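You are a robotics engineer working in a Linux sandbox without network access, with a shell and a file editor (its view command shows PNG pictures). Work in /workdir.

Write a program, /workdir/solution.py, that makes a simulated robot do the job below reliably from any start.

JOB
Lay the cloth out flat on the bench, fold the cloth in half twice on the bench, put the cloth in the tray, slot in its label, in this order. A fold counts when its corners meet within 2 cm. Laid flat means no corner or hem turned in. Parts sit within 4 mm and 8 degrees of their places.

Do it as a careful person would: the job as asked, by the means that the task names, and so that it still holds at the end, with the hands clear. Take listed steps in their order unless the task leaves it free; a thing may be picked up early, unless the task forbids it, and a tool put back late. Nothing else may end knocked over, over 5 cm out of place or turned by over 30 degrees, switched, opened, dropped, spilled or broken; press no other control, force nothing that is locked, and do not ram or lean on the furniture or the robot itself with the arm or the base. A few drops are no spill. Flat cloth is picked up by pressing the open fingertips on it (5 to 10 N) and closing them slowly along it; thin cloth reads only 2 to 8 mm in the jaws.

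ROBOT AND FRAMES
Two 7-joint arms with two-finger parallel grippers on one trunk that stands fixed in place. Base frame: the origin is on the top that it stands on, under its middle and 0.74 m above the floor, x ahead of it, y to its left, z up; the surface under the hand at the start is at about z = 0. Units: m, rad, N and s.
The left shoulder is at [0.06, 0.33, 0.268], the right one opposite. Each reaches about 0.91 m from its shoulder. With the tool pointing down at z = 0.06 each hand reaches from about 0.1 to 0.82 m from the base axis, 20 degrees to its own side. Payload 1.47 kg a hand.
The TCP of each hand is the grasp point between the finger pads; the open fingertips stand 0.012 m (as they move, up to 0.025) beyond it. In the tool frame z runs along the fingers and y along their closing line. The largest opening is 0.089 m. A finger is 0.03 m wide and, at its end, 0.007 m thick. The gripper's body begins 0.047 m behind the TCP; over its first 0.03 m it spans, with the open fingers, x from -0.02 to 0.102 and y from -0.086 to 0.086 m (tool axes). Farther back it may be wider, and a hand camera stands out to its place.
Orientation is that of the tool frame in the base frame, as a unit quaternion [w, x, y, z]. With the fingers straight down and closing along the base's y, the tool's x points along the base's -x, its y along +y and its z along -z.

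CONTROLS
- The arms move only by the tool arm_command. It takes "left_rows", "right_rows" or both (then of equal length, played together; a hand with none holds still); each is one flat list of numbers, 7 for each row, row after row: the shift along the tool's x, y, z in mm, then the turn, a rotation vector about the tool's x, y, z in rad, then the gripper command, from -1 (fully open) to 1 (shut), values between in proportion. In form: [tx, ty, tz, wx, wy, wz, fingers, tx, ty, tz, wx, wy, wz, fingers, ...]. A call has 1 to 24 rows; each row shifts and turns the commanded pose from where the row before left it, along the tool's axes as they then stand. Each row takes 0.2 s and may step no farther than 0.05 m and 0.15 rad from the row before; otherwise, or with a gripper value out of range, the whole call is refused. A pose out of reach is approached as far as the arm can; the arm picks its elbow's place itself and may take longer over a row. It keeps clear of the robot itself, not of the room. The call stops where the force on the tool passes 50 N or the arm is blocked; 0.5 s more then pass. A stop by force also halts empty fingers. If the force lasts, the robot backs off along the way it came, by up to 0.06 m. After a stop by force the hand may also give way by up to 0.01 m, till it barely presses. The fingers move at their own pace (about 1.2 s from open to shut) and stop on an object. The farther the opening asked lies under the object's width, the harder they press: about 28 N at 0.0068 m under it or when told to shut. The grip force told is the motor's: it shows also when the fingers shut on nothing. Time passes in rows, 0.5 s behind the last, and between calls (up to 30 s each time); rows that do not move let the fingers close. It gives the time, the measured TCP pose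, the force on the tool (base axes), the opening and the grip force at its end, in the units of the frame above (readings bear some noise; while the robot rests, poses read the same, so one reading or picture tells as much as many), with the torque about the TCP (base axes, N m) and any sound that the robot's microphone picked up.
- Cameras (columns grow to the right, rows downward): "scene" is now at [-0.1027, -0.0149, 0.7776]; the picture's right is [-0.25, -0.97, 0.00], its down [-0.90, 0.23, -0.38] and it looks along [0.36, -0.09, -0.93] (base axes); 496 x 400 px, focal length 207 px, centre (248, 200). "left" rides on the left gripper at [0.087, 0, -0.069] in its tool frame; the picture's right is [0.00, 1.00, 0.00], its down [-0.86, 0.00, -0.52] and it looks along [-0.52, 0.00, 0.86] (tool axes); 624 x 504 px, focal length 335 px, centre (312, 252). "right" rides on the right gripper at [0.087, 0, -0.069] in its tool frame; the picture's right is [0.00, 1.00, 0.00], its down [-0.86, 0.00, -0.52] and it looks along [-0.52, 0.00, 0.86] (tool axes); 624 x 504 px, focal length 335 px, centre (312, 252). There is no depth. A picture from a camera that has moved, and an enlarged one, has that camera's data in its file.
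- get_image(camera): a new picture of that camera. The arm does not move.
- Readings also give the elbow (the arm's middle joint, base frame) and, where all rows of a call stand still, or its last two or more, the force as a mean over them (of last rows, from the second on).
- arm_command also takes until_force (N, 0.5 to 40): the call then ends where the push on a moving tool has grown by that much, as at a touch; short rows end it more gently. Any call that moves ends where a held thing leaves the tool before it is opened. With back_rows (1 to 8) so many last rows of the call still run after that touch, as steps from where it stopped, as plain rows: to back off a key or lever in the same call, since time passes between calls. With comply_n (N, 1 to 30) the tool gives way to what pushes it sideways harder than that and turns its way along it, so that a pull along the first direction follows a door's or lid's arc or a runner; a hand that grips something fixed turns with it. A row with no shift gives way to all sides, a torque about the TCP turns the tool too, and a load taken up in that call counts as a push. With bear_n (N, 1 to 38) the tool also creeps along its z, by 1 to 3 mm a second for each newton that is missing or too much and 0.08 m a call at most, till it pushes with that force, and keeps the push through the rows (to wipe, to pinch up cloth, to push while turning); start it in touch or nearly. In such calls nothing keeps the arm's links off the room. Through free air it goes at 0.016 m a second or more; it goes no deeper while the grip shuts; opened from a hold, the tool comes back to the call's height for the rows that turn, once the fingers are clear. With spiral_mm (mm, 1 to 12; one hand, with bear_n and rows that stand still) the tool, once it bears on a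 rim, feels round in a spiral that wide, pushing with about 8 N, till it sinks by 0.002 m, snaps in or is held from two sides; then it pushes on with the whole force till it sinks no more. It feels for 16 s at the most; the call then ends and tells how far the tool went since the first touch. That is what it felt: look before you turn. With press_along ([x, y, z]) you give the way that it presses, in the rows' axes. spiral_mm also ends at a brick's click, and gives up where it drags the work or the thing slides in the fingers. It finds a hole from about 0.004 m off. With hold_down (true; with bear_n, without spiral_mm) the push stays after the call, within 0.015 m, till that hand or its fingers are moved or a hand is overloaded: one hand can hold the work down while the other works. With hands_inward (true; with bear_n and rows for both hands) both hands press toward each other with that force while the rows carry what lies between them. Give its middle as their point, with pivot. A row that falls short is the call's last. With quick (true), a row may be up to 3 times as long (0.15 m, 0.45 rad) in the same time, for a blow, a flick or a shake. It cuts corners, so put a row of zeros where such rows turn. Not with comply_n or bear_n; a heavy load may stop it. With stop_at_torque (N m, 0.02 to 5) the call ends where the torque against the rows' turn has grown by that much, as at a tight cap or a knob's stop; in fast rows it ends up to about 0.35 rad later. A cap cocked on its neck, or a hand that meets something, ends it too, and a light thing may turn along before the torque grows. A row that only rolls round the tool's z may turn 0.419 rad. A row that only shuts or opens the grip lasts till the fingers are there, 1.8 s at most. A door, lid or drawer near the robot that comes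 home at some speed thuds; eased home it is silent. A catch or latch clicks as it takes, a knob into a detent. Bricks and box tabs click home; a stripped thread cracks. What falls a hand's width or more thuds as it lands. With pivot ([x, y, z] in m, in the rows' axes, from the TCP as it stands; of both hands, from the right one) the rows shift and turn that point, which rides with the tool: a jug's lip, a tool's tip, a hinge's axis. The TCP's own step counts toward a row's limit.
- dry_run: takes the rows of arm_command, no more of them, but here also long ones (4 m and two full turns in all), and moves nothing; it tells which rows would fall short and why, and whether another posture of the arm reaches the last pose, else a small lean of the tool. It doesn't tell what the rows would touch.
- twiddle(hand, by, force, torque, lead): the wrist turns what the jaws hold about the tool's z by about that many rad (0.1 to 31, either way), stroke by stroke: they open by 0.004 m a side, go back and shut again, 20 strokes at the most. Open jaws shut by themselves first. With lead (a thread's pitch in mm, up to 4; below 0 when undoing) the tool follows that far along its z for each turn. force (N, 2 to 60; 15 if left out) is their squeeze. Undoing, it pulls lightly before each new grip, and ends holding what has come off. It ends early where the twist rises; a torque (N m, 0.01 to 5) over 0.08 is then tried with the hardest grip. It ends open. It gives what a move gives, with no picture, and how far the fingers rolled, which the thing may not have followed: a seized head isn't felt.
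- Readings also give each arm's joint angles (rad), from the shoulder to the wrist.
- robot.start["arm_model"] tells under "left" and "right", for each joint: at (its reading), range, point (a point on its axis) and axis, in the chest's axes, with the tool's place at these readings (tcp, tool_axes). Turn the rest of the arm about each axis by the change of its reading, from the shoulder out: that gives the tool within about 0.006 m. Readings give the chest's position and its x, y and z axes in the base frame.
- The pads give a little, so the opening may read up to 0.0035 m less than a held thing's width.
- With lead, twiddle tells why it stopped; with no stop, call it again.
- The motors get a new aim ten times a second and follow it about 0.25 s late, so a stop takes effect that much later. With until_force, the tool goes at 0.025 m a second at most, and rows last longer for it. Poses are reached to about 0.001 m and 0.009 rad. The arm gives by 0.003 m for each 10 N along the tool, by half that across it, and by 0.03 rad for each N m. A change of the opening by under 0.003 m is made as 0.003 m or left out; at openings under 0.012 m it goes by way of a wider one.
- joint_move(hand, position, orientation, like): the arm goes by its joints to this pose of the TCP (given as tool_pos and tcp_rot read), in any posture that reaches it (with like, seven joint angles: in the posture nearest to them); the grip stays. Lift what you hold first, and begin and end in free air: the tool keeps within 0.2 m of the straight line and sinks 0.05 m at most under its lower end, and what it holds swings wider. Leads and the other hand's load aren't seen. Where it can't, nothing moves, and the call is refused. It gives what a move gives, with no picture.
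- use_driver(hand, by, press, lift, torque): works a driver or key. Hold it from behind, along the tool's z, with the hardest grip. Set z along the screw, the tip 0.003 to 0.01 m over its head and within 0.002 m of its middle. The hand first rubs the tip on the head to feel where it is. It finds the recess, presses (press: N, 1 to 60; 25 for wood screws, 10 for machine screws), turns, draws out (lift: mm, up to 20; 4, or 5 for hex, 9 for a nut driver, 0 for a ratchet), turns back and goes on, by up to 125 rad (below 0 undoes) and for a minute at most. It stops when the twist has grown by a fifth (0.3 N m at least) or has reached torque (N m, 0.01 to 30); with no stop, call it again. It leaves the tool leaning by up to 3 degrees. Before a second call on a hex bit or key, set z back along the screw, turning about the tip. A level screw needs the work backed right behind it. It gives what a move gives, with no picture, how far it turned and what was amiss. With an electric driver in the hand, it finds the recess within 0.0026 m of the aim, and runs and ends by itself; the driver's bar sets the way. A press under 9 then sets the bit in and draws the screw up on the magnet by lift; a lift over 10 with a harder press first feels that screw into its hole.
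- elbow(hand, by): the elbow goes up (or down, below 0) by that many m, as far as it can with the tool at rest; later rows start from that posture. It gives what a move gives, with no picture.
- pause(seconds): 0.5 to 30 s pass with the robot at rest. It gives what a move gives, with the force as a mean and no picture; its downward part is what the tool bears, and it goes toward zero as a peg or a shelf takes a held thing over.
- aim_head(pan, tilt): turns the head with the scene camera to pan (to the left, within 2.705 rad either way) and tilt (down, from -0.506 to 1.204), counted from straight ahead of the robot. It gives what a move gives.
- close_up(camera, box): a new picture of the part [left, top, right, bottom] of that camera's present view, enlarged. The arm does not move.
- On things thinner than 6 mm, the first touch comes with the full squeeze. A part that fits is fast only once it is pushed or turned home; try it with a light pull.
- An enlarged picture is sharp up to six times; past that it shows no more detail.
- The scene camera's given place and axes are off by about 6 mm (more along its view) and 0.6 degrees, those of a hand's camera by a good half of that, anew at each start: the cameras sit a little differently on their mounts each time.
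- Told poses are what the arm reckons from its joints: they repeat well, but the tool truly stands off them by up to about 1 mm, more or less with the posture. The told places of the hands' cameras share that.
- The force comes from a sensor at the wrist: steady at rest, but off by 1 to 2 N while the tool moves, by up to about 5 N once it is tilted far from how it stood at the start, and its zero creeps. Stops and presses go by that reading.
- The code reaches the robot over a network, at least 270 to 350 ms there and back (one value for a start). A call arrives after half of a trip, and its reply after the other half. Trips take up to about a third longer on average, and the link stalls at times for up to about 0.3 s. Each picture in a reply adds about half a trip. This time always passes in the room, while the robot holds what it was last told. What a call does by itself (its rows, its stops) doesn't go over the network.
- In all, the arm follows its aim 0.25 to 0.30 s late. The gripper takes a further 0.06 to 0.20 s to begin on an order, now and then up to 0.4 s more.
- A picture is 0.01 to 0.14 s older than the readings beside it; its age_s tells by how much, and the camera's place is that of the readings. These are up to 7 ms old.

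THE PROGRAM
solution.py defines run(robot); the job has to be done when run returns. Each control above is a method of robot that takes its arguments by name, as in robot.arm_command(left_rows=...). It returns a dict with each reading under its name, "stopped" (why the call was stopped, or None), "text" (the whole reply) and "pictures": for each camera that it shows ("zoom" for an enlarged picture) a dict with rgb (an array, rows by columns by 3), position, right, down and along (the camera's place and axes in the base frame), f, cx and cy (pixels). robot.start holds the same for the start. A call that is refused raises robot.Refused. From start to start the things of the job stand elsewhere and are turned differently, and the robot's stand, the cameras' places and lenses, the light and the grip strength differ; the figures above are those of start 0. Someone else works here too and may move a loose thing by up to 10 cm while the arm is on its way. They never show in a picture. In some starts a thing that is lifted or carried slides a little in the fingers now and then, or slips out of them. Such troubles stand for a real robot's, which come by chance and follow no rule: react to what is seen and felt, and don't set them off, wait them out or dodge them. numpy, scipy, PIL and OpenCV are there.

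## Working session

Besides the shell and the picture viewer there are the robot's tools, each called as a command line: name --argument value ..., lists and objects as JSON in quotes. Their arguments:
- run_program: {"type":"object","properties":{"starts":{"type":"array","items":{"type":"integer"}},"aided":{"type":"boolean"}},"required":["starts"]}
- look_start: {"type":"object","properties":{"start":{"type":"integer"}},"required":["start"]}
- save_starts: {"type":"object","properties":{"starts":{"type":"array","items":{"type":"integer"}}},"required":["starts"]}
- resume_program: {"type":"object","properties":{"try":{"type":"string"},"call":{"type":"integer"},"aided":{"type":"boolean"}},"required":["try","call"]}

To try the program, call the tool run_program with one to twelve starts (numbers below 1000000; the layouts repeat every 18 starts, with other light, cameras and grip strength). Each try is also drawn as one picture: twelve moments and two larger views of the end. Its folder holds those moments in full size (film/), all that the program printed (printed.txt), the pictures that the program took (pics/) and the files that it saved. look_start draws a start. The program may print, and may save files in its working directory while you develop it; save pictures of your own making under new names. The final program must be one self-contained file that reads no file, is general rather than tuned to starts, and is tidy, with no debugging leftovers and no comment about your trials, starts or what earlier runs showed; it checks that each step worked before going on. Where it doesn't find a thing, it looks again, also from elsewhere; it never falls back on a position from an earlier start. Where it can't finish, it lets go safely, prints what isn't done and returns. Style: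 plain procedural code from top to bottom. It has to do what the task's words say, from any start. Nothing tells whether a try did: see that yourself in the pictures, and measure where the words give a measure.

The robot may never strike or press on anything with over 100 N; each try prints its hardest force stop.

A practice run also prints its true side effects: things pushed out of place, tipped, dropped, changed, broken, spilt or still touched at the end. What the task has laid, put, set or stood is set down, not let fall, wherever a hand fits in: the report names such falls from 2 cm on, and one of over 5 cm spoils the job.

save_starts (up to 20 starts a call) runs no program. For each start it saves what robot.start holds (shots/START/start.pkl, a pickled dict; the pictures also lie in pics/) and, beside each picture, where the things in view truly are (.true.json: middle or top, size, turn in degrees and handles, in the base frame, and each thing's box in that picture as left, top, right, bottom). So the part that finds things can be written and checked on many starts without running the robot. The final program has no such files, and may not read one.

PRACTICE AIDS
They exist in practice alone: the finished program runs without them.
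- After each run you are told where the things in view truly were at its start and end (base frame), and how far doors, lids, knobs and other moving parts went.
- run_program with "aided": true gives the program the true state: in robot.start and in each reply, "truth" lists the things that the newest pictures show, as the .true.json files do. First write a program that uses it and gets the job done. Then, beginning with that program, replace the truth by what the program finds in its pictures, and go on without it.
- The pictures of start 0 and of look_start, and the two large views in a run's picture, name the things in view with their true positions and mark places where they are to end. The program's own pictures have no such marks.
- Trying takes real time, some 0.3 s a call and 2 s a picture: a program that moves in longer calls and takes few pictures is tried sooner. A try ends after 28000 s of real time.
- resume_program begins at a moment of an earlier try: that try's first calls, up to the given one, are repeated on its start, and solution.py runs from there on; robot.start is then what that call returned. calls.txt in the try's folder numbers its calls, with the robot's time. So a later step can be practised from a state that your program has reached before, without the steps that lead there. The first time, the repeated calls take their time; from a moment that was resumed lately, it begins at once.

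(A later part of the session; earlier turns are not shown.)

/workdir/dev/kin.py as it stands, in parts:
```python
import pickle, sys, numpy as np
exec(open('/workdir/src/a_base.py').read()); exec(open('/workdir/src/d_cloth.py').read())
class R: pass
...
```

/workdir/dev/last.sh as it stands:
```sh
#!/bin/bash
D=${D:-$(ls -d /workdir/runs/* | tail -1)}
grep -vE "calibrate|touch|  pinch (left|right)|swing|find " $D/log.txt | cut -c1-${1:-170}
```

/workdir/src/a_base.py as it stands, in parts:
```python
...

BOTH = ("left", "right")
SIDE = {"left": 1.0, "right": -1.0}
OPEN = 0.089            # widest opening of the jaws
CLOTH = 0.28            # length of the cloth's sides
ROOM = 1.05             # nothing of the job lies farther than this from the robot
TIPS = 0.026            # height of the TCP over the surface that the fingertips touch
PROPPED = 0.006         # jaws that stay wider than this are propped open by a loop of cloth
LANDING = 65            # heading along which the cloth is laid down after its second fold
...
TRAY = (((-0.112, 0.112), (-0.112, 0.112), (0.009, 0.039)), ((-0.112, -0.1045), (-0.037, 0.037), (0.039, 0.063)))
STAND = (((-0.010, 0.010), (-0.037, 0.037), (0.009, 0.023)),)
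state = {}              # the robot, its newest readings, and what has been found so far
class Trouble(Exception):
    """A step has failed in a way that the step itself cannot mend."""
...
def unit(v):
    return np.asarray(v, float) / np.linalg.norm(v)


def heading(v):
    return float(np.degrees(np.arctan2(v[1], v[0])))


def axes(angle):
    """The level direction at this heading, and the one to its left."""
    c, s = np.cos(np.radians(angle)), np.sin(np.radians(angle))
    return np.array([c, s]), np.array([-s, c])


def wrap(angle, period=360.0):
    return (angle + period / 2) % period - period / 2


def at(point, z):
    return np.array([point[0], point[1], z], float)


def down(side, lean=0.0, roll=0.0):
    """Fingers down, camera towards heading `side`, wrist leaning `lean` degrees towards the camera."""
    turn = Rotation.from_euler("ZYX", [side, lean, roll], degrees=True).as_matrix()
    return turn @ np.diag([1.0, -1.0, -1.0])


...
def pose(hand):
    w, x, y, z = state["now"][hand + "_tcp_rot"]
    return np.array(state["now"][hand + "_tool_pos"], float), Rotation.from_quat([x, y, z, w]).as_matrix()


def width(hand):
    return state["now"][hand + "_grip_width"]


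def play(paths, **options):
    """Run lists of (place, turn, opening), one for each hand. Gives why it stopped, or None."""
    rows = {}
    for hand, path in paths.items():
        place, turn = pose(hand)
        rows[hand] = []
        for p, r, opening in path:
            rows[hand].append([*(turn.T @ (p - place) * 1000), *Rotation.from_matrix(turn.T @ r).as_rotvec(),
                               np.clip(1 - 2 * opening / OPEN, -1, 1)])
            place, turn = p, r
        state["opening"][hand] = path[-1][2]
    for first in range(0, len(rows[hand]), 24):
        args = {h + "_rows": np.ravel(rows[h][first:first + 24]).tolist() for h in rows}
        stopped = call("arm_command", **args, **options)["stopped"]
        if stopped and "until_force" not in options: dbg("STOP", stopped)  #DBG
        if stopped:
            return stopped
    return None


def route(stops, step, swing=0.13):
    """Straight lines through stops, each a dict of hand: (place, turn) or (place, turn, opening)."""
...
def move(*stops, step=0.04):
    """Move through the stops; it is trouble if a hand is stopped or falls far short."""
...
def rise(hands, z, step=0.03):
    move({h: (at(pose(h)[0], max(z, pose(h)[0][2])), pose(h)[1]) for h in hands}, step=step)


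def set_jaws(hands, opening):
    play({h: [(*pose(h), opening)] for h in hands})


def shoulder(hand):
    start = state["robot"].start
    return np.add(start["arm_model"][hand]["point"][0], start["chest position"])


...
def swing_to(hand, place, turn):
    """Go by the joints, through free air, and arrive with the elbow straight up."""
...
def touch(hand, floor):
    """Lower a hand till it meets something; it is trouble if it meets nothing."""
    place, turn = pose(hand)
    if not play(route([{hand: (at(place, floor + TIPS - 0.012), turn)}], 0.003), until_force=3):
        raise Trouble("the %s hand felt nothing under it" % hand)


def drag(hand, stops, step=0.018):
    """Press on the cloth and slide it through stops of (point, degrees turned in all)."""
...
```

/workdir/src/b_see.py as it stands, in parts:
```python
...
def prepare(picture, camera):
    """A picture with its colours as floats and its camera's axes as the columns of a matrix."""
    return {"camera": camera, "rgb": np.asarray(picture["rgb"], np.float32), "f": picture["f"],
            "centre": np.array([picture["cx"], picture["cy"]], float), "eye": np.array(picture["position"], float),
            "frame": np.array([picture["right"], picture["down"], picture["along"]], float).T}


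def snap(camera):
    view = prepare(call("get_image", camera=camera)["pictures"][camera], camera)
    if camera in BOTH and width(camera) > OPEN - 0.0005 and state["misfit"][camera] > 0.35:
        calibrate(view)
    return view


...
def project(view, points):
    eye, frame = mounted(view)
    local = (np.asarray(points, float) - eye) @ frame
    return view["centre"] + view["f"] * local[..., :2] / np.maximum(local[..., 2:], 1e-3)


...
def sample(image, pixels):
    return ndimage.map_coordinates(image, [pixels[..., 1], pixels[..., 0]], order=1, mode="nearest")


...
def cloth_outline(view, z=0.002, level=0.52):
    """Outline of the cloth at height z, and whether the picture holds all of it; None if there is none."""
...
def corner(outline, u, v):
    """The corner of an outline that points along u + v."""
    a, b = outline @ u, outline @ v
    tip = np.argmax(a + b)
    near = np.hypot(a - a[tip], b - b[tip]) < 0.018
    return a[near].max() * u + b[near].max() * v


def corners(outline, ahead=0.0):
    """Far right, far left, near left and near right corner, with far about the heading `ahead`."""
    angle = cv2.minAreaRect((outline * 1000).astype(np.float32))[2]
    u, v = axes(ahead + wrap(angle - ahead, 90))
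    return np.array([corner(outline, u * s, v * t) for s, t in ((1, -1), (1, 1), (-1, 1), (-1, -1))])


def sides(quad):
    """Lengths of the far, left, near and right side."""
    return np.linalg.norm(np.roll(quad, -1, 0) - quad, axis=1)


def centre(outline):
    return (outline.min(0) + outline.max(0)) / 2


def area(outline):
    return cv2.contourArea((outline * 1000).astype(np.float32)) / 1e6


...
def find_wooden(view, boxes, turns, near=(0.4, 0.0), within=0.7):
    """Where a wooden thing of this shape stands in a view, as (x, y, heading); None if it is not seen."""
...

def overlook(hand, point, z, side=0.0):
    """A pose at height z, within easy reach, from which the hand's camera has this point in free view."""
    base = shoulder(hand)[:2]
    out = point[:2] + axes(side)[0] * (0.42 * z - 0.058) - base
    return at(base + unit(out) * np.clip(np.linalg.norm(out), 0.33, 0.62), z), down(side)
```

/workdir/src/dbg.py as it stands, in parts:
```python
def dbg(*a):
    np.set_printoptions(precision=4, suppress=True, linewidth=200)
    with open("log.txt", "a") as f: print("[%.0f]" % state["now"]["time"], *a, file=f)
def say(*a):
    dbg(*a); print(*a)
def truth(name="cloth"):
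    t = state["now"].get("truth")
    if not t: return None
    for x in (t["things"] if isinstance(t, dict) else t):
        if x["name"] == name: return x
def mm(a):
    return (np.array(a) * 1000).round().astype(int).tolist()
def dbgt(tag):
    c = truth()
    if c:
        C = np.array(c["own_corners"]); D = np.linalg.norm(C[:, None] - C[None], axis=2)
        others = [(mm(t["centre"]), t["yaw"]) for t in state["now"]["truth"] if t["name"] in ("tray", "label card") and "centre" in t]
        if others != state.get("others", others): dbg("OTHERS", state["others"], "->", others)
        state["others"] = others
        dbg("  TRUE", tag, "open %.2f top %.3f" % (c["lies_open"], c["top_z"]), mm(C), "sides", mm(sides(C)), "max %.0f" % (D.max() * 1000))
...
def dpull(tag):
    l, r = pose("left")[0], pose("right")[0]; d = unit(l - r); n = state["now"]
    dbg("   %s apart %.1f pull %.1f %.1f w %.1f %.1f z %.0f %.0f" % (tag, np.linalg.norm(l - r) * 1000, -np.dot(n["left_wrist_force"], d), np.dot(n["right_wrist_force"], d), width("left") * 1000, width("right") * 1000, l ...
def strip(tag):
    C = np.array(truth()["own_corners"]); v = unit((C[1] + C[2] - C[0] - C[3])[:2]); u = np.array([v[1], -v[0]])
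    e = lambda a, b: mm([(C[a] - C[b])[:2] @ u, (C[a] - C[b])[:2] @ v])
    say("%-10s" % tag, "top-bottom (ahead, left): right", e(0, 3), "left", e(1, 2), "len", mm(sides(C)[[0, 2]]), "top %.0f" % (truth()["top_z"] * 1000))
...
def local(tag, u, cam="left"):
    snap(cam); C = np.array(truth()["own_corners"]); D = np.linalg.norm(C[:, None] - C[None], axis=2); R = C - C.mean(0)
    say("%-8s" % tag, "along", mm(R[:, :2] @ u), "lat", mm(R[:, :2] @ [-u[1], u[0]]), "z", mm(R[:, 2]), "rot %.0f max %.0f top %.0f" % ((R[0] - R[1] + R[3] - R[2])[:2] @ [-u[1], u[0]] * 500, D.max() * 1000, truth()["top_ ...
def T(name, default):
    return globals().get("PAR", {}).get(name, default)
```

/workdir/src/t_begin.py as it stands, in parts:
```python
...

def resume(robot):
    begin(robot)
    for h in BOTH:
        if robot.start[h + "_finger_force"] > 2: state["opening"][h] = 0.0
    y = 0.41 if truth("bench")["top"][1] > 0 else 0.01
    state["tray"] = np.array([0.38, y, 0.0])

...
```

```bash
cd /workdir/src; python3 - <<'E'
def sub(f,a,b):
    s=open(f).read(); assert s.count(a)==1,(f,a,s.count(a)); open(f,'w').write(s.replace(a,b))
sub('b_see.py','''def overlook(hand''','''def find_card(view, near):
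    """The bright top edge of the card in its stand, as (x, y, heading); None if it is not seen."""
    stand = find_wooden(view, STAND, 2, near, 0.15)
    if stand is None:
        return None
    u, v = axes(stand[2])
    across, along = np.arange(-0.008, 0.008, 0.0003), np.arange(-0.055, 0.055, 0.0003)
    light = sample(view["rgb"][..., 2], project(view, [[at(stand[:2] + a * u + b * v, CARD_TOP) for b in along] for a in across]))
    row = light.mean(1).argmax()
    line = light[max(row - 5, 0):row + 6].max(0)
    ends = along[line > np.percentile(line, [10, 70]).mean()][[0, -1]]
    dbg("card edge %.1f" % (np.ptp(ends) * 1000))  #DBG
    if abs(np.ptp(ends) - CARD) > 0.005:
        return None
    return np.r_[stand[:2] + across[row] * u + ends.mean() * v, wrap(stand[2], 180)]


def overlook(hand''')
sub('a_base.py','''ROOM = 1.05 ''','''CARD = 0.08             # length of the label's top edge
CARD_TOP = 0.061        # height of that edge while the label is in its stand
ROOM = 1.05 ''')
sub('a_base.py','''def play(paths''','''def holds(hand):
    return state["opening"][hand] == 0 and width(hand) > 0.0007


def play(paths''')
E
cat > c_find.py <<'E'


# ---------------------------------------------------------------- finding things

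def park_left():
    """The left hand waits over the tray, out of the right hand's way."""
    move({"left": (*overlook("left", state["tray"][:2] + [0.03, 0], 0.25), OPEN)})


def find_tray(guesses):
    """Look down on the tray from the left hand, over each guess in turn and then over the places around."""
    around = [guesses[0] + shift for shift in ([0.0, 0.1], [0.0, -0.1], [-0.1, 0.0], [0.1, 0.0])]
    for point in guesses + around:
        swing_to("left", *overlook("left", point + [0.03, 0], 0.25))
        tray = find_wooden(snap("left"), TRAY, 4)
        if tray is not None:
            state["tray"] = tray
            return
    raise Trouble("the tray was not found")


def see_cloth(guess, z=0.33):
    """The whole outline of the cloth, seen from the right hand, which looks around if it has to."""
    others = [guess + shift for shift in ([0, -0.2], [0.15, 0], [-0.15, -0.3], [0, 0.2])]
    for _ in range(8):
        move({"right": (*overlook("right", guess, z), OPEN)})
        outline, whole = cloth_outline(snap("right"))
        if outline is None:
            guess, z = others.pop(0) if others else guess, 0.33
        elif whole and np.linalg.norm(centre(outline) - guess) < 0.06:
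            dbg("seen", mm(corners(outline)), mm(sides(corners(outline))), "%.4f" % area(outline))  #DBG
            return outline
        else:
            guess, z = centre(outline), z if whole else min(z + 0.05, 0.38)
    raise Trouble("the cloth was not found")


def look_round():
    """Find the tray and the cloth, beginning with what the first pictures show. Gives the cloth's outline."""
    views = {camera: prepare(picture, camera) for camera, picture in state["robot"].start["pictures"].items()}
    tray = find_wooden(views["scene"], TRAY, 4)
    find_tray(([] if tray is None else [tray[:2]]) + [pose("left")[0][:2]])
    seen = [cloth_outline(views[camera])[0] for camera in ("scene", "right")]
    guess = centre(np.concatenate([outline for outline in seen if outline is not None] or [[pose("right")[0][:2]]]))
    swing_to("right", *overlook("right", guess, 0.33))
    return see_cloth(guess)
E
cat > d_cloth.py <<'E'


# ---------------------------------------------------------------- handling cloth

def work_place():
    """The middle of the free bench beside the tray, where both hands reach."""
    return np.array([0.39, min(state["tray"][1] - 0.32, 0.0)])


def pair(middle, z, ahead, half, side=0.0, lean=0.0, tilt=0.0):
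    """Both hands abreast, facing the heading `ahead`, their cameras turned outward by `side` degrees."""
    return {h: (at(middle + SIDE[h] * half * axes(ahead)[1], z), down(ahead + SIDE[h] * side, outward, SIDE[h] * tilt))
            for h, outward in zip(BOTH, np.broadcast_to(lean, 2))}


def with_jaws(stop, opening):
    return {hand: (*goal, opening) for hand, goal in stop.items()}


def half_apart():
    return np.linalg.norm((pose("left")[0] - pose("right")[0])[:2]) / 2


def tension():
    """How hard the cloth draws the two hands together."""
    pull = np.subtract(state["now"]["right_wrist_force"], state["now"]["left_wrist_force"]) / 2
    return pull @ unit(pose("left")[0] - pose("right")[0])


def twist(hand):
    """Torque about the fingers' breadth, which tells how unevenly the two fingertips bear."""
    return np.dot(state["now"][hand + "_moment"], pose(hand)[1][:, 0])


def press(hands, opening, force, tries):
    """Set the hands on the cloth, and rock them till all fingertips bear alike."""
    free = {hand: twist(hand) for hand in hands}
    for hand in hands:
        touch(hand, 0.0)
    rock = dict.fromkeys(hands, 0.0)
    for _ in range(tries):
        play({h: [(pose(h)[0], pose(h)[1] @ Rotation.from_rotvec([rock[h], 0, 0]).as_matrix(), opening)] * 3
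              for h in hands}, bear_n=force)
        uneven = {hand: (twist(hand) - free[hand]) / (force * opening / 2) for hand in hands}
        dbg("uneven", np.round(list(uneven.values()), 2))  #DBG
        rock = {hand: 0.009 * np.clip(share, -1, 1) * (abs(share) > 0.25) for hand, share in uneven.items()}
        if max(map(abs, uneven.values())) < 0.35:
            break


def pinch(hands, opening, force=7, tries=1, back=(0.0, 0.0, 0.0)):
    """Press the hands on the cloth and close them along it. With `back`, the finger on that side stays put."""
    press(hands, opening, force, tries)
    steps = list(np.linspace(opening, 0.012, 2 + int(opening / 0.015))) + [0.0] * 3
    play({h: [(pose(h)[0] + np.multiply(back, opening - max(w, 0.008)) / 2, pose(h)[1], w) for w in steps]
          for h in hands}, bear_n=force)
    if max(map(width, hands)) > 0.014:
        dbg("STALL", width("left"), width("right"))  #DBG
        play({h: [(*pose(h), 0.0)] * 8 for h in hands}, bear_n=5)
    if not all(map(holds, hands)):
        raise Trouble("the cloth was not gripped")


def see_from(hand, z=0.002):
    """What a hand sees of the cloth's outline from where it stands."""
    outline = cloth_outline(snap(hand), z)[0]
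    if outline is None:
        raise Trouble("the cloth was not where it had been seen")
    return outline


def reach(outline, origin, way, beside=0.015):
    """How far an outline extends along a ray."""
    local = outline - origin
    return (local[np.abs(local @ [way[1], -way[0]]) < beside] @ way).max(initial=-CLOTH)


def has_size(outline, length, breadth, slack):
    """Whether an outline is a full rectangle of about this size."""
    quad = corners(outline)
    lengths = np.sort(sides(quad))
    return (np.abs(lengths - [breadth, breadth, length, length]).max() < slack
            and area(outline) > 0.92 * lengths[:2].mean() * lengths[2:].mean())


def is_flat(outline):
    return area(outline) > 0.96 * CLOTH ** 2 and sides(corners(outline)).min() > 0.955 * CLOTH


def is_strip(outline):
    return has_size(outline, CLOTH + 0.012, CLOTH / 2 + 0.006, 0.022)


def is_packet(outline):
    return has_size(outline, CLOTH / 2 + 0.011, CLOTH / 2 + 0.005, 0.02)


# ---------------------------------------------------------------- laying flat

def draw_open(outline):
    """Press on the edge that lies open and draw the cloth along by it, which pulls its pleats out."""
    quad = corners(outline)
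    edge = heading(quad[1] - quad[2])
    grip = (quad[1] + quad[2]) / 2 - 0.025 * axes(edge)[1]
    move({"right": (at(grip, 0.12), down(-30), 0.0)}, {"right": (at(grip, 0.055), down(-30))})
    touch("right", 0.0)
    x, y = work_place()
    drag("right", [([x + 0.02, grip[1] + 0.04], -edge / 2), ([x + 0.03, grip[1] + 0.14], -edge), ([x, y + 0.12], -edge)])
    rise(["right"], 0.10)
    return see_cloth(work_place())


def far_corners(ahead):
    """Each hand looks at the far corner of the cloth on its side. Gives their middle, distance and heading."""
    u, v = axes(ahead)
    left, right = (corner(see_from(hand), u, SIDE[hand] * v) for hand in BOTH)
    dbg("far corners", mm(right), mm(left))  #DBG
    return (left + right) / 2, np.linalg.norm(left - right), heading(left - right) - 90


def hang(outline):
    """Pinch up the two far corners and hold the cloth taut between them. Gives where the hands stand."""
    quad = corners(outline)
    middle, length, ahead = quad[:2].mean(0), sides(quad)[0], heading(quad[1] - quad[0]) - 90
    above = pair(middle - 0.005 * axes(ahead)[0], 0.09, ahead, length / 2 - 0.024)
    move({"right": (above["right"][0] + [0, 0, 0.03], above["right"][1], 0.03)})
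    move(with_jaws(above, 0.03))
    found, length, ahead = far_corners(ahead)
    if np.linalg.norm(found - middle) > 0.02:
        raise Trouble("the cloth was not where it had been seen")
    move(pair(found - 0.005 * axes(ahead)[0], 0.036, ahead, length / 2 - 0.024), step=0.02)
    pinch(BOTH, 0.03)
    middle, half = (pose("left")[0] + pose("right")[0])[:2] / 2, half_apart() + 0.0015
    top = work_place() + [0.07, 0.0]
    turned = -58 * top[1]
    move(pair(middle, 0.06, ahead, half), pair(top, 0.32, turned, half), step=0.025)
    dpull("lifted")  #DBG
    for _ in range(8):
        if not all(map(holds, BOTH)):
            raise Trouble("a corner of the cloth slipped out")
        if tension() > 1.5:
            break
        half += 0.0015
        move(pair(top, 0.32, turned, half))
        dpull("widened")  #DBG
    return top, turned, half


def set_corners_down(middle, ahead, half):
    """Press the held corners down and open the hands outward, which smooths the corners out."""
    v = at(axes(ahead)[1], 0)
    move(pair(middle, 0.029, ahead, half - 0.004), step=0.005)
    play({h: [(*pose(h), 0.0)] * 4 for h in BOTH}, bear_n=3)
    play({h: [(pose(h)[0] + SIDE[h] * 0.011 * k * v, pose(h)[1], 0.03 * k) for k in (0.25, 0.5, 0.75, 1)]
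          for h in BOTH}, bear_n=3)
    rise(BOTH, 0.08, 0.015)
    park_left()


def spread(outline):
    """Hang the cloth by two corners, so that it falls open, and lay it down at full length."""
    top, ahead, half = hang(outline)
    u = axes(ahead)[0]
    move(*[pair(top + forth * u, z, ahead, half)
           for forth, z in ((-0.15, 0.32), (-0.15, 0.28), (-0.03, 0.13), (0.05, 0.06), (0.085, 0.036))], step=0.02)
    set_corners_down(top + 0.085 * u, ahead, half)
    return see_cloth(work_place())


def lay_flat(outline):
    return draw_open(outline) if centre(outline)[1] < work_place()[1] - 0.12 else spread(outline)


# ---------------------------------------------------------------- folding

def first_fold(outline):
    """Hang the cloth by two corners, lay its lower half down, and bring the corners onto the other two."""
    top, turned, half = hang(outline)
    u = axes(turned)[0]
    move(*[pair(top - back * u, z, turned, half) for back, z in ((0.02, 0.29), (0.185, 0.135), (0.165, 0.105))], step=0.015)
    for short in (0.07, 0.03, 0.0):
        middle, _, ahead = far_corners(turned)
        u, v = axes(ahead)
        middle = middle - (short + 0.005) * u - 0.004 * v
        move(pair(middle, TIPS + max(0.01, 0.004 + 0.7 * short), ahead, half), step=0.012)
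    dpull("over")  #DBG
    set_corners_down(middle, ahead, half)
    return see_cloth(middle - 0.07 * u, 0.28)


def turn_strip(outline):
    """Press on the middle of the folded strip and turn it till it points ahead."""
    quad = corners(outline)
    middle, ahead = quad.mean(0), heading(quad[1] - quad[0]) - 90
    move({"right": (at(middle, 0.10), down(ahead), 0.07)}, {"right": (at(middle, 0.04), down(ahead))})
    touch("right", -0.005)
    goal = work_place() + [0.02, 0.06]
    drag("right", [(middle + [0.02, 0], 90 - ahead), (goal, 90 - ahead)], 0.015)
    rise(["right"], 0.10)
    return see_cloth(goal, 0.28)


def grip_middle(outline, shift):
    """Pinch up a ridge across the middle of the strip. Gives where the hands stand."""
    quad = corners(outline)
    middle, ahead = quad.mean(0), heading(quad[1] - quad[2])
    u, v = axes(ahead)
    move({"right": (*pair(middle, 0.115, ahead, 0.085, 90, 12)["right"], 0.06)})
    move(with_jaws(pair(middle, 0.115, ahead, 0.055, 90, 12), 0.06))
    left, right = see_from("left", 0.003), see_from("right", 0.005)
    far, near = corner(left, u, v), corner(left, -u, v)
    origin = (far + near) / 2
    if np.linalg.norm(origin - quad[1:3].mean(0)) > 0.025:
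        raise Trouble("the cloth was not where it had been seen")
    u, v = axes(heading(far - near))
    ends = (origin + (reach(left, origin, v) - 0.022) * v + (shift - 0.0005) * u,
            origin - (reach(right, origin, -v) - 0.016) * v + (shift + 0.0025) * u)
    middle, half, ahead = np.mean(ends, 0), np.linalg.norm(ends[0] - ends[1]) / 2, heading(ends[0] - ends[1]) - 90
    move(*[with_jaws(pair(middle, z, ahead, half, 90, (4, 11)), 0.056) for z in (0.07, 0.042)], step=0.02)
    pinch(BOTH, 0.056, 12, 4)
    half = half_apart() - 0.001
    ws = [[mm(width(h)) for h in BOTH]]  #DBG
    for _ in range(2):
        if max(map(width, BOTH)) > PROPPED:
            play({h: [(*pose(h), 0.022 * (width(h) > PROPPED))] * 4 + [(*pose(h), 0.0)] * 6 for h in BOTH}, bear_n=12)
            ws.append([mm(width(h)) for h in BOTH])  #DBG
    say("ridge", ws)  #DBG
    return middle, ahead, half


def smooth_ridge(hands):
    """Open the hands as they press, which lays the ridge between the fingers flat again."""
    play({h: [(*pose(h), w) for w in np.linspace(0.0, 0.066, 8)] for h in hands}, bear_n=10)
    set_jaws(hands, 0.066)
    rise(hands, 0.115, 0.015)


def second_fold(outline):
    """Lift the strip by its middle, so that its ends hang together, and lay it down."""
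    for shift in (0.0, -0.002, 0.002):
        middle, ahead, half = grip_middle(outline, shift)
        if max(map(width, BOTH)) < PROPPED or shift > 0:
            break
        smooth_ridge(BOTH)
    move(*[pair(middle, z, ahead, half, 90, (4, 11)) for z in (0.05, 0.185)], step=0.015)
    local("hang", axes(ahead)[0])  #DBG
    if not all(map(holds, BOTH)):
        raise Trouble("the cloth slipped out")
    u, tilt = axes(LANDING)[0], 42
    end = np.array([0.41, min(state["tray"][1] - 0.27, -0.10)])
    way, turn = end - 0.16 * u - middle, LANDING - ahead
    move(*[pair(middle + way * share, 0.185 - 0.01 * share, ahead + turn * share, half, 90, (8, 14), tilt * part)
           for share, part in ((0.2, 0.6), (0.6, 1.0), (1.0, 1.0))], step=0.015)
    move(*[pair(end - short * u, z, LANDING, half, 90, (8, 14), tilt)
           for short, z in ((0.145, 0.135), (0.06, 0.09), (0.022, 0.06), (0.0, 0.044))], step=0.012)
    play({h: [(*pose(h), 0.016)] * 3 for h in BOTH})
    move(*[pair(end + 0.025 * u, z, LANDING, half, 90, (8, 14), tilt) for z in (0.063, 0.14)], step=0.015)
    swing_to("left", *overlook("left", state["tray"][:2] + [0.03, 0], 0.25))
    swing_to("right", *overlook("right", end - 0.065 * u, 0.25))
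    return see_cloth(end - 0.065 * u, 0.25)


# ---------------------------------------------------------------- into the tray

def trailing(tips, z, way, tilt):
    """The left hand over a place for its tips, its jaws closing along the heading `way`, its wrist tilted that way."""
    return {"left": (at(tips + TIPS * np.sin(np.radians(tilt)) * axes(way)[0], z), down(way - 90, 0, -tilt))}


def fold_edge(outline):
    """The middle of the packet's folded edge, and the heading that this edge faces."""
    quad = corners(outline, LANDING)
    dbg("packet", mm(sides(quad)), "%.4f" % area(outline))  #DBG
    ahead = heading(quad[1] - quad[0]) - 90
    u = axes(ahead)[0]
    origin = quad[:2].mean(0) - 0.05 * u
    return origin + reach(outline, origin, u) * u, ahead


def put_in_tray(outline):
    """Scoop the packet up by its fold, and draw it over the rim with its end trailing."""
    seen, ahead = fold_edge(outline)
    move({"right": overlook("right", work_place() - [0.0, 0.22], 0.28)})
    park_left()
    find_tray([state["tray"][:2]])
    move(with_jaws(trailing(seen - 0.045 * axes(ahead)[0], 0.15, ahead, 0), OPEN))
    edge, ahead = fold_edge(see_from("left", 0.006))
    if np.linalg.norm(edge - seen) > 0.025:
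        raise Trouble("the cloth was not where it had been seen")
    u = axes(ahead)[0]
    spot = edge - 0.001 * u
    move(*[with_jaws(trailing(spot, z, ahead, 3.5), 0.03) for z in (0.07, 0.05)], step=0.02)
    pinch(["left"], 0.03, 12, 3, at(-u, 0))
    local("scoop %.1f" % (1000 * width("left")), u)  #DBG
    facing = 90 + wrap(state["tray"][2], 90)
    move(trailing(spot - 0.02 * u, 0.05, ahead, 0),
         *[trailing(state["tray"][:2] + forth * axes(facing)[0], z, facing, tilt) for forth, z, tilt in (
             (-0.17, 0.135, -10), (-0.03, 0.145, -15), (-0.015, 0.12, -15), (0.04, 0.08, -5), (0.067, 0.05, 0))], step=0.012)
    set_jaws(["left"], 0.026)
    rise(["left"], 0.12, 0.012)
    park_left()
    local("in tray", axes(facing)[0])  #DBG


def is_in_tray():
    """Whether the left hand sees the folded cloth lie within the tray's walls."""
    outline = cloth_outline(snap("left"), 0.02, 0.62)[0]
    if outline is None:
        return False
    offsets = (corners(outline) - state["tray"][:2]) @ np.transpose(axes(state["tray"][2]))
    dbg("in tray?", mm(offsets), mm(sides(corners(outline))), "%.4f" % area(outline))  #DBG
    return np.abs(offsets).max() < 0.11
E
cat > e_label.py <<'E'


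# ---------------------------------------------------------------- the label

def card_grip(across):
    """Jaws that close along this heading. Close by the shoulder, the wrist leans away to leave the elbow room."""
    holder = state["tray"][:2] - 0.11 * axes(state["tray"][2])[0] - shoulder("left")[:2]
    return down(wrap(across, 180) - 90, -np.sign(holder[1]) * np.clip(200 * (0.36 - np.linalg.norm(holder)), 0, 25))


def see_card():
    """Find the card in its stand behind the tray, and the tray in the same picture."""
    for shift in ([0, 0], [0.02, -0.05], [0.02, 0.08], [-0.08, 0.0], [0.08, 0.0]):
        u = axes(state["tray"][2])[0]
        near = state["tray"][:2] + 0.17 * u + shift
        move({"left": (at(near - 0.082 * u, 0.25), down(state["tray"][2]), OPEN)})
        view = snap("left")
        card, tray = find_card(view, near), find_wooden(view, TRAY, 4)
        if tray is not None:
            state["tray"] = tray
        if card is not None:
            return card
    raise Trouble("the label was not found in its stand")


def take_label():
    """Draw the card out of its stand. Gives where the middle of its foot is in the tool's frame."""
    card = see_card()
    turn = card_grip(card[2])
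    grip = at(card, CARD_TOP + 0.006) - 0.018 * at(turn[:2, 2], 0)
    dbg("card", mm(card[:2]), "%.1f" % card[2], "tray", mm(state["tray"][:2]), "%.1f" % wrap(state["tray"][2]))  #DBG
    move({"left": (at(grip, 0.12), turn, 0.03)})
    move({"left": (grip, turn)}, step=0.015)
    set_jaws(["left"], 0.0)
    if not holds("left"):
        raise Trouble("the label was not gripped")
    here, turn = pose("left")
    dcard("gripped")  #DBG
    rise(["left"], 0.135, 0.008)
    dcard("lifted")  #DBG
    return turn.T @ (at(card, 0.009) - here)


def feel(foot, across, along):
    """Lower the card over the tray's holder till it meets something. Gives the height of its foot there."""
    u, v = axes(state["tray"][2])
    turn, point = card_grip(state["tray"][2]), state["tray"][:2] + (across - 0.1086) * u + along * v
    if pose("left")[0][2] + (turn @ foot)[2] < 0.067:
        move({"left": (at(pose("left")[0], 0.07 - (turn @ foot)[2]), turn)}, step=0.012)
    move({"left": (at(point, 0.07) - turn @ foot, turn)}, step=0.02)
    if not holds("left"):
        raise Trouble("the label slipped out")
    play(route([{"left": (at(point, 0.033) - turn @ foot, turn)}], 0.002), until_force=4)
    height = (pose("left")[0] + pose("left")[1] @ foot)[2]
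    dcard("feel %s h %.1f" % (mm([across, along]), height * 1000))  #DBG
    return height


def slot_label(foot):
    """Feel for the holder's back plate, then for its slot and the slot's ends, and slide the card home."""
    for across in (-0.003, -0.005, -0.001, -0.007, 0.001):
        height = feel(foot, across, 0.0)
        if height > PLATE or abs(height - SEAT) < 0.003:
            break
    while height > PLATE and across < 0.006:
        across += 0.001
        height = feel(foot, across, 0.0)
    for along in [0.0013 * k * side for k in range(1, 6) for side in (-1, 1)]:
        if abs(height - SEAT) < 0.003:
            break
        height = feel(foot, across, along)
        if height > PLATE:
            across += 0.0005
            height = feel(foot, across, along)
    if abs(height - SEAT) > 0.003:
        raise Trouble("the label did not go into its slot")
    set_jaws(["left"], 0.02)
    rise(["left"], 0.14, 0.015)
    park_left()
    dcard("end")  #DBG
E
cat > f_main.py <<'E'


# ---------------------------------------------------------------- the job

def let_go():
    """Set down whatever the hands hold, open them, and lift them clear."""
    hands = [hand for hand in BOTH if holds(hand)]
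    if hands:
        play(route([{h: (at(pose(h)[0], TIPS), pose(h)[1]) for h in hands}], 0.005), until_force=3)
    for hand in BOTH:
        set_jaws([hand], max(width(hand), 0.03))
    play(route([{h: (at(pose(h)[0], max(pose(h)[0][2], 0.16)), pose(h)[1]) for h in BOTH}], 0.015))


def next_step(outline, done):
    """Take the cloth one step further from the shape that it has. Gives its new outline; None once it is in the tray."""
    if is_flat(outline):
        done[:] = STEPS[:1]
        dbgt("flat")  #DBG
        return first_fold(outline)
    if done and is_strip(outline):
        done[:] = STEPS[:2]
        strip("strip")  #DBG
        lengths = sides(corners(outline))
        return turn_strip(outline) if lengths[0] > lengths[1] else second_fold(outline)
    if len(done) >= 2 and is_packet(outline):
        done[:] = STEPS[:3]
        local("packet", axes(LANDING)[0], "right")  #DBG
        put_in_tray(outline)
        return None if is_in_tray() else see_cloth(work_place())
    dbgt("not flat"); say("not flat", mm(sides(corners(outline))), "%.4f" % area(outline))  #DBG
    if T("STRICT", 1) and len(done): raise KeyError("odd shape")  #DBG
    done.clear()
    return lay_flat(outline)


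def do_cloth(done):
    outline = look_round()
    for _ in range(12):
        try:
            outline = next_step(outline, done)
        except Trouble as trouble:
            print("Trying again: %s." % trouble)
            let_go()
            find_tray([state["tray"][:2]])
            swing_to("right", *overlook("right", centre(outline), 0.33))
            outline = see_cloth(centre(outline))
        if outline is None:
            done[:] = STEPS[:4]
            return
    raise Trouble("the cloth did not take the shape that it should")


def do_label(done):
    for _ in range(4):
        try:
            slot_label(take_label())
            done[:] = STEPS
            return
        except Trouble as trouble:
            print("Trying again: %s." % trouble)
            dcard("trouble")  #DBG
            let_go()
    raise Trouble("the label could not be slotted in")


def begin(robot):
    state.update(robot=robot, now=dict(robot.start), opening={h: robot.start[h + "_grip_width"] for h in BOTH},
                 mount={camera: np.zeros(6) for camera in ("left", "right", "scene")}, misfit=dict.fromkeys(BOTH, 1.5))


def run(robot):
    begin(robot)
    done = []
    try:
        do_cloth(done)
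        do_label(done)
    except (Trouble, robot.Refused) as trouble:
        let_go()
        print("Gave up: %s. Not done: %s." % (trouble, "; ".join(STEPS[len(done):])))
E
python3 - <<'E'
def sub(f,a,b):
    s=open(f).read(); assert s.count(a)==1,(f,a,s.count(a)); open(f,'w').write(s.replace(a,b))
sub('a_base.py','''BOTH = ("left"''','''STEPS = ["lay the cloth flat", "fold it once", "fold it twice", "put it in the tray", "slot in the label"]
BOTH = ("left"''')
sub('a_base.py','''ROOM = 1.05 ''','''PLATE = 0.0622          # of the label's holder, only the back plate stands higher than this
SEAT = 0.039            # height of the floor of the holder's slot
ROOM = 1.05 ''')
sub('dbg.py','''def strip(tag):
''','''def strip(tag):
    if not truth(): return
''')
sub('dbg.py','''    snap(cam); C''','''    if not state["robot"].start.get("truth"): return
    if cam != "right": snap(cam)
    if not truth(): return say(tag, "cloth not in view")
    C''')
open('dbg.py','a').write('''def dcard(tag):
    n = state["now"]; p, r = pose("left")
    if state["robot"].start.get("truth"): snap("left")
    c = truth("label card")
    dbg(tag, "w %.1f" % (width("left") * 1000), "tcp", (p * 1000).round(1), "elbow", mm(n["left_elbow"]), "" if not c else ("card", mm(c["centre"]), "in tool", mm(r.T @ (c["centre"] - p)), c["yaw"], c["tilt"], mm(c["foot_top_z"])))
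    if c and tag == "end": say("card", mm(c["centre"]), c["yaw"], c["tilt"])
''')
s=open('t_begin.py').read(); s=s[s.index('def resume'):]; open('t_begin.py','w').write('\n\n'+s)
E
cat > mk.sh <<'E'
#!/bin/bash
cd /workdir/src; cat a_base.py b_see.py c_find.py d_cloth.py e_label.py f_main.py dbg.py t_begin.py "$@" > ../solution.py
E
cat > fin.sh <<'E'
#!/bin/bash
cd /workdir/src; cat a_base.py b_see.py c_find.py d_cloth.py e_label.py f_main.py | grep -v '#DBG' > ../solution.py
python3 -m pyflakes ../solution.py 2>/dev/null; wc ../solution.py
E
chmod +x *.sh; cat > t_lab.py <<'E'

def run(robot):
    resume(robot)
    park_left(); find_tray([state["tray"][:2]])
    print(is_in_tray())
    do_label([])
E
./mk.sh t_lab.py; python3 -c "import ast;ast.parse(open('/workdir/solution.py').read())"
```

```text
(no output)
```

resume_program --try "115_start40" --call 115 --aided true

```text
start 40: the program ran to its end; ended at 329 s after 46 calls; force stops 0; side effects: none; picture: runs/163_start40/film.png
truly, at the start (base frame, m): cloth middle [0.213, -0.71, 0.006], its own corners [[0.334, -0.832, 0.003], [0.365, -0.625, 0.005], [0.075, -0.61, 0.001], [0.068, -0.747, 0.001]], 59% lying open; bench top [0.225, -0.22, 0.0], turned 90.0 degrees; tray top [0.38, 0.01, 0.014], turned 90.0 degrees; label card middle [0.55, -0.03, 0.035], turned 90.0 degrees; fabric project board middle [0.42, 0.01, 0.012], turned 90.0 degrees; tray middle [0.38, 0.01, 0.037], turned 90.0 degrees
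truly, at the end (base frame, m): cloth middle [0.383, -0.013, 0.019], its own corners [[0.314, -0.088, 0.015], [0.32, -0.056, 0.018], [0.315, -0.096, 0.018], [0.313, -0.092, 0.015]], 26% lying open; bench top [0.225, -0.22, 0.0], turned 90.0 degrees; tray top [0.381, 0.01, 0.014], turned 90.0 degrees; label card middle [0.272, 0.01, 0.065], turned 90.0 degrees; tray middle [0.38, 0.01, 0.037], turned 90.0 degrees; fabric project board middle [0.42, 0.01, 0.012], turned 90.0 degrees
False
Trying again: the left hand did not get there (stopped in row 6 (left hand): the held thing left the tool; the commanded pose is now the measured one).
card [272, 10, 65] 90.0 90
```

```bash
/workdir/dev/last.sh 220
```

```text
[264] in tray? [[77, -96], [75, 51], [-81, 11], [-75, -111]] [147, 161, 122, 152] 0.0197
[266] card edge 79.2
[266] card [553, -30] 0.2 tray [384, 11] -0.1
[274] gripped w 1.6 tcp [551.1 -30.7  66.6] elbow [251, 220, 467] ('card', [551, -30, 35], 'in tool', [-1, 0, 32], 90.0, 91, [9, 62])
[276] STOP stopped in row 6 (left hand): the held thing left the tool; the commanded pose is now the measured one
[276] short left [ 0.5511 -0.0307  0.135 ] [ 0.002   0.0003 -0.0289]
[276] trouble w 0.0 tcp [553.1 -30.4 106.1] elbow [241, 226, 480] ('card', [550, -31, 35], 'in tool', [0, 3, 71], 90.0, 90, [9, 62])
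[285] card edge 80.1
[285] card [551, -31] 0.3 tray [381, 11] 0.0
[292] gripped w 1.6 tcp [550.8 -30.4  66.7] elbow [253, 224, 468] ('card', [551, -31, 35], 'in tool', [1, 0, 32], 90.0, 91, [9, 62])
[295] lifted w 1.6 tcp [552.1 -30.1 135.5] elbow [236, 234, 488] ('card', [552, -31, 104], 'in tool', [1, 0, 32], 91.0, 90, [78, 130])
[301] feel [-3, 0] h 65.1 w 1.6 tcp [268.4  10.9 122.8] elbow [53, 308, 565] ('card', [269, 11, 92], 'in tool', [0, -1, 31], 90.0, 90, [65, 118])
[306] feel [-2, 0] h 65.3 w 1.6 tcp [269.5   9.6 123. ] elbow [55, 307, 565] ('card', [270, 9, 91], 'in tool', [1, -1, 32], 90.0, 90, [65, 118])
[310] feel [-1, 0] h 65.3 w 1.6 tcp [269.8  10.7 123. ] elbow [54, 308, 565] ('card', [270, 11, 92], 'in tool', [0, 0, 31], 90.0, 90, [65, 118])
[315] feel [0, 0] h 60.1 w 1.6 tcp [272.4  10.1 117.8] elbow [57, 306, 565] ('card', [272, 10, 86], 'in tool', [0, 1, 32], 90.0, 90, [60, 113])
[321] feel [0, -1] h 39.2 w 1.6 tcp [271.9  10.   96.9] elbow [72, 296, 564] ('card', [272, 10, 65], 'in tool', [0, 0, 32], 90.0, 90, [39, 92])
[328] end w 88.4 tcp [459.1  10.9 249.4] elbow [136, 283, 552] ('card', [272, 10, 65], 'in tool', [-187, -1, 185], 90.0, 90, [39, 92])
[328] card [272, 10, 65] 90.0 90
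```

```bash
cd /workdir/src; ./mk.sh
```

```text
(no output)
```

run_program --starts '[43,46,47,48,49,57]' --aided true

```text
start 43: the program ran to its end; ended at 308 s after 157 calls; force stops 0; side effects: none; picture: runs/164_start43/film.png
truly, at the start (base frame, m): cloth middle [0.292, -0.7, 0.006], its own corners [[0.433, -0.796, 0.003], [0.425, -0.588, 0.005], [0.137, -0.628, 0.001], [0.157, -0.765, 0.001]], 59% lying open; bench top [0.225, -0.22, 0.0], turned 90.0 degrees; tray top [0.38, 0.01, 0.014], turned 90.0 degrees; label card middle [0.55, -0.03, 0.035], turned 90.0 degrees; tray middle [0.38, 0.01, 0.037], turned 90.0 degrees; fabric project board middle [0.42, 0.01, 0.012], turned 90.0 degrees
truly, at the end (base frame, m): cloth middle [0.371, 0.009, 0.018], its own corners [[0.299, -0.056, 0.015], [0.299, -0.055, 0.018], [0.304, -0.078, 0.018], [0.307, -0.06, 0.015]], 28% lying open; bench top [0.225, -0.22, 0.0], turned 90.0 degrees; tray top [0.371, 0.011, 0.014], turned 90.0 degrees; label card middle [0.283, 0.016, 0.037], turned 90.0 degrees; tray middle [0.371, 0.011, 0.037], turned 90.0 degrees; fabric project board middle [0.419, 0.01, 0.012], turned 90.0 degrees
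not flat [204, 285, 143, 273] 0.0470
strip      top-bottom (ahead, left): right [4, -5] left [-4, -3] len [290, 288] top 14
strip      top-bottom (ahead, left): right [4, -6] left [-4, -3] len [291, 288] top 14
ridge [[4, 3]]
hang     along [8, -8, -8, 7] lat [-1, -2, 6, -3] z [2, 2, -8, 2] rot -4 max 20 top 178
packet   along [9, -2, -11, 5] lat [6, -3, -1, -2] z [-1, 1, 1, -1] rot 5 max 21 top 23
scoop 2.0 along [8, 1, -12, 3] lat [5, -3, 0, -2] z [-1, 1, 2, -1] rot 3 max 21 top 24
in tray  along [7, 8, -16, 2] lat [3, 3, -2, -4] z [-2, 1, 1, -2] rot -1 max 25 top 39
Trying again: the left hand did not get there (stopped in row 1 (left hand): the held thing left the tool; the commanded pose is now the measured one).
Trying again: the label was not found in its stand.
Trying again: the label was not found in its stand.
Trying again: the left hand did not get there (out of reach).
Gave up: the label could not be slotted in. Not done: slot in the label.

start 46: the program ran to its end; ended at 243 s after 116 calls; force stops 0; side effects: none; picture: runs/164_start46/film.png
truly, at the start (base frame, m): cloth middle [0.184, -0.716, 0.006], its own corners [[0.318, -0.822, 0.003], [0.325, -0.614, 0.005], [0.035, -0.633, 0.001], [0.044, -0.772, 0.001]], 60% lying open; bench top [0.225, -0.22, 0.0], turned 90.0 degrees; tray top [0.38, 0.01, 0.014], turned 90.0 degrees; label card middle [0.55, -0.03, 0.035], turned 90.0 degrees; tray middle [0.38, 0.01, 0.037], turned 90.0 degrees; fabric project board middle [0.42, 0.01, 0.012], turned 90.0 degrees
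truly, at the end (base frame, m): cloth middle [0.374, 0.011, 0.018], its own corners [[0.297, -0.051, 0.015], [0.3, -0.048, 0.018], [0.295, -0.058, 0.017], [0.297, -0.049, 0.015]], 27% lying open; bench top [0.225, -0.22, 0.0], turned 90.0 degrees; tray top [0.38, 0.01, 0.014], turned 90.0 degrees; label card middle [0.272, 0.009, 0.065], turned 90.0 degrees; tray middle [0.38, 0.01, 0.037], turned 90.0 degrees; fabric project board middle [0.42, 0.01, 0.012], turned 90.0 degrees
not flat [205, 287, 146, 273] 0.0478
strip      top-bottom (ahead, left): right [5, -6] left [-7, -3] len [292, 288] top 14
strip      top-bottom (ahead, left): right [4, -7] left [-7, -3] len [293, 290] top 14
ridge [[4, 3]]
hang     along [6, -5, -3, 2] lat [2, -11, 5, 3] z [2, 2, -5, 2] rot 6 max 17 top 177
packet   along [3, -3, -3, 3] lat [3, -9, 2, 4] z [-1, 2, 1, -1] rot 7 max 15 top 27
scoop 2.1 along [2, -1, -4, 3] lat [3, -8, 2, 3] z [-1, 2, 1, -1] rot 6 max 12 top 31
in tray  along [1, 3, -6, 3] lat [0, -3, 2, 0] z [-1, 2, 1, -1] rot 0 max 11 top 39
card [272, 9, 65] 90.0 90

start 47: the program ran to its end; ended at 256 s after 125 calls; force stops 0; side effects: none; picture: runs/164_start47/film.png
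truly, at the start (base frame, m): cloth middle [0.179, -0.651, 0.006], its own corners [[0.299, -0.772, 0.003], [0.332, -0.567, 0.005], [0.042, -0.549, 0.001], [0.033, -0.686, 0.001]], 60% lying open; bench top [0.225, -0.22, 0.0], turned 90.0 degrees; tray top [0.38, 0.01, 0.014], turned 90.0 degrees; label card middle [0.55, -0.03, 0.035], turned 90.0 degrees; tray middle [0.38, 0.01, 0.037], turned 90.0 degrees; fabric project board middle [0.42, 0.01, 0.012], turned 90.0 degrees
truly, at the end (base frame, m): cloth middle [0.362, 0.005, 0.018], its own corners [[0.274, -0.034, 0.018], [0.283, -0.044, 0.019], [0.274, -0.043, 0.023], [0.274, -0.037, 0.021]], 26% lying open; bench top [0.225, -0.22, 0.0], turned 90.0 degrees; tray top [0.38, 0.01, 0.014], turned 90.0 degrees; label card middle [0.271, 0.011, 0.065], turned 90.0 degrees; tray middle [0.379, 0.01, 0.037], turned 90.0 degrees; fabric project board middle [0.42, 0.01, 0.012], turned 90.0 degrees
not flat [206, 290, 139, 278] 0.0485
strip      top-bottom (ahead, left): right [3, -4] left [-6, -3] len [291, 290] top 14
strip      top-bottom (ahead, left): right [3, -4] left [-5, -3] len [291, 290] top 14
ridge [[3, 3]]
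hang     along [8, -5, -5, 2] lat [3, -10, 4, 4] z [3, 1, -6, 1] rot 6 max 18 top 178
packet   along [5, 0, -7, 2] lat [4, -8, 1, 3] z [-1, 2, -1, -1] rot 7 max 13 top 26
scoop 3.2 along [6, -1, -6, 2] lat [3, -8, 2, 3] z [-1, 2, -1, -1] rot 6 max 14 top 41
in tray  along [6, -5, -3, 3] lat [2, -7, 2, 2] z [-2, -1, 3, 1] rot 4 max 13 top 43
card [271, 11, 65] 90.0 90

start 48: the program crashed; ended at 155 s after 65 calls; force stops 0; side effects: none; picture: runs/164_start48/film.png
truly, at the start (base frame, m): cloth middle [0.183, -0.711, 0.006], its own corners [[0.309, -0.827, 0.003], [0.332, -0.62, 0.005], [0.041, -0.617, 0.001], [0.04, -0.755, 0.001]], 60% lying open; bench top [0.225, -0.22, 0.0], turned 90.0 degrees; tray top [0.38, 0.01, 0.014], turned 90.0 degrees; label card middle [0.55, -0.03, 0.035], turned 90.0 degrees; fabric project board middle [0.42, 0.01, 0.012], turned 90.0 degrees; tray middle [0.38, 0.01, 0.037], turned 90.0 degrees
truly, at the end (base frame, m): cloth middle [0.384, -0.317, 0.004], its own corners [[0.29, -0.34, 0.001], [0.291, -0.349, 0.004], [0.283, -0.352, 0.001], [0.293, -0.348, 0.001]], 27% lying open; bench top [0.225, -0.22, 0.0], turned 90.0 degrees; tray top [0.38, 0.01, 0.014], turned 90.0 degrees; label card middle [0.55, -0.03, 0.035], turned 90.0 degrees; tray middle [0.38, 0.01, 0.037], turned 90.0 degrees; fabric project board middle [0.42, 0.01, 0.012], turned 90.0 degrees
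not flat [205, 284, 144, 272] 0.0469
strip      top-bottom (ahead, left): right [2, -3] left [-6, -4] len [291, 292] top 13
strip      top-bottom (ahead, left): right [3, -3] left [-6, -4] len [292, 293] top 13
ridge [[3, 4]]
hang     along [9, -4, -5, 0] lat [0, -4, 5, 0] z [4, 1, -5, 0] rot -0 max 17 top 179
not flat [157, 154, 148, 144] 0.0205
Traceback (most recent call last):
  File "solution.py", line 886, in run
    do_cloth(done)
    ~~~~~~~~^^^^^^
  File "solution.py", line 851, in do_cloth
    outline = next_step(outline, done)
  File "solution.py", line 842, in next_step
    if T("STRICT", 1) and len(done): raise KeyError("odd shape")  #DBG
                                     ^^^^^^^^^^^^^^^^^^^^^^^^^^^
KeyError: 'odd shape'

start 49: the program ran to its end; ended at 315 s after 139 calls; force stops 0; side effects: none; picture: runs/164_start49/film.png
truly, at the start (base frame, m): cloth middle [0.228, -0.731, 0.006], its own corners [[0.337, -0.863, 0.003], [0.387, -0.66, 0.005], [0.101, -0.62, 0.001], [0.08, -0.756, 0.001]], 60% lying open; bench top [0.225, -0.22, 0.0], turned 90.0 degrees; tray top [0.38, 0.01, 0.014], turned 90.0 degrees; label card middle [0.55, -0.03, 0.035], turned 90.0 degrees; tray middle [0.38, 0.01, 0.037], turned 90.0 degrees; fabric project board middle [0.42, 0.01, 0.012], turned 90.0 degrees
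truly, at the end (base frame, m): cloth middle [0.377, 0.011, 0.018], its own corners [[0.308, -0.058, 0.015], [0.309, -0.051, 0.018], [0.302, -0.068, 0.016], [0.315, -0.062, 0.015]], 27% lying open; bench top [0.225, -0.22, 0.0], turned 90.0 degrees; tray top [0.38, 0.01, 0.014], turned 90.0 degrees; label card middle [0.27, 0.01, 0.065], turned 90.0 degrees; tray middle [0.38, 0.01, 0.037], turned 90.0 degrees; fabric project board middle [0.42, 0.01, 0.012], turned 90.0 degrees
not flat [208, 293, 144, 280] 0.0497
strip      top-bottom (ahead, left): right [4, -8] left [-5, -10] len [292, 293] top 13
strip      top-bottom (ahead, left): right [5, -8] left [-5, -9] len [289, 290] top 13
ridge [[3, 9], [3, 9], [3, 9]]
ridge [[4, 8], [4, 8], [4, 8]]
ridge [[3, 3]]
hang     along [6, -18, 7, 5] lat [-6, 1, 11, -7] z [-5, 9, 2, -5] rot -12 max 29 top 179
packet   along [1, 6, -4, -4] lat [0, -2, 8, -6] z [-1, 2, 0, -1] rot -7 max 14 top 21
scoop 3.7 along [0, 7, -3, -5] lat [-1, -1, 9, -7] z [-1, 2, 0, -1] rot -8 max 16 top 22
in tray  along [1, 9, -8, -2] lat [1, 0, 6, -7] z [-1, 2, 0, -1] rot -6 max 18 top 34
card [270, 10, 65] 90.0 90

start 57: the program crashed; ended at 156 s after 68 calls; force stops 0; side effects: none; picture: runs/164_start57/film.png
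truly, at the start (base frame, m): cloth middle [0.294, -0.287, 0.006], its own corners [[0.414, -0.409, 0.003], [0.447, -0.204, 0.005], [0.156, -0.186, 0.001], [0.148, -0.324, 0.001]], 60% lying open; bench top [0.225, 0.18, 0.0], turned 90.0 degrees; tray top [0.38, 0.41, 0.014], turned 90.0 degrees; label card middle [0.55, 0.37, 0.035], turned 90.0 degrees; tray middle [0.38, 0.41, 0.037], turned 90.0 degrees; fabric project board middle [0.42, 0.41, 0.012], turned 90.0 degrees
truly, at the end (base frame, m): cloth middle [0.388, -0.157, 0.005], its own corners [[0.299, -0.189, 0.001], [0.297, -0.194, 0.004], [0.29, -0.2, 0.003], [0.303, -0.198, 0.001]], 27% lying open; bench top [0.225, 0.18, 0.0], turned 90.0 degrees; tray top [0.38, 0.41, 0.014], turned 90.0 degrees; label card middle [0.55, 0.37, 0.035], turned 90.0 degrees; tray middle [0.38, 0.41, 0.037], turned 90.0 degrees; fabric project board middle [0.42, 0.41, 0.012], turned 90.0 degrees
not flat [205, 288, 140, 277] 0.0479
strip      top-bottom (ahead, left): right [1, -4] left [-5, -3] len [290, 290] top 13
strip      top-bottom (ahead, left): right [2, -3] left [-6, -3] len [291, 291] top 13
ridge [[3, 3]]
hang     along [2, -2, -2, 1] lat [-3, 0, 7, -4] z [1, 3, -4, 1] rot -6 max 12 top 178
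not flat [154, 152, 149, 146] 0.0207
Traceback (most recent call last):
  File "solution.py", line 886, in run
    do_cloth(done)
    ~~~~~~~~^^^^^^
  File "solution.py", line 851, in do_cloth
    outline = next_step(outline, done)
  File "solution.py", line 842, in next_step
    if T("STRICT", 1) and len(done): raise KeyError("odd shape")  #DBG
                                     ^^^^^^^^^^^^^^^^^^^^^^^^^^^
KeyError: 'odd shape'
```

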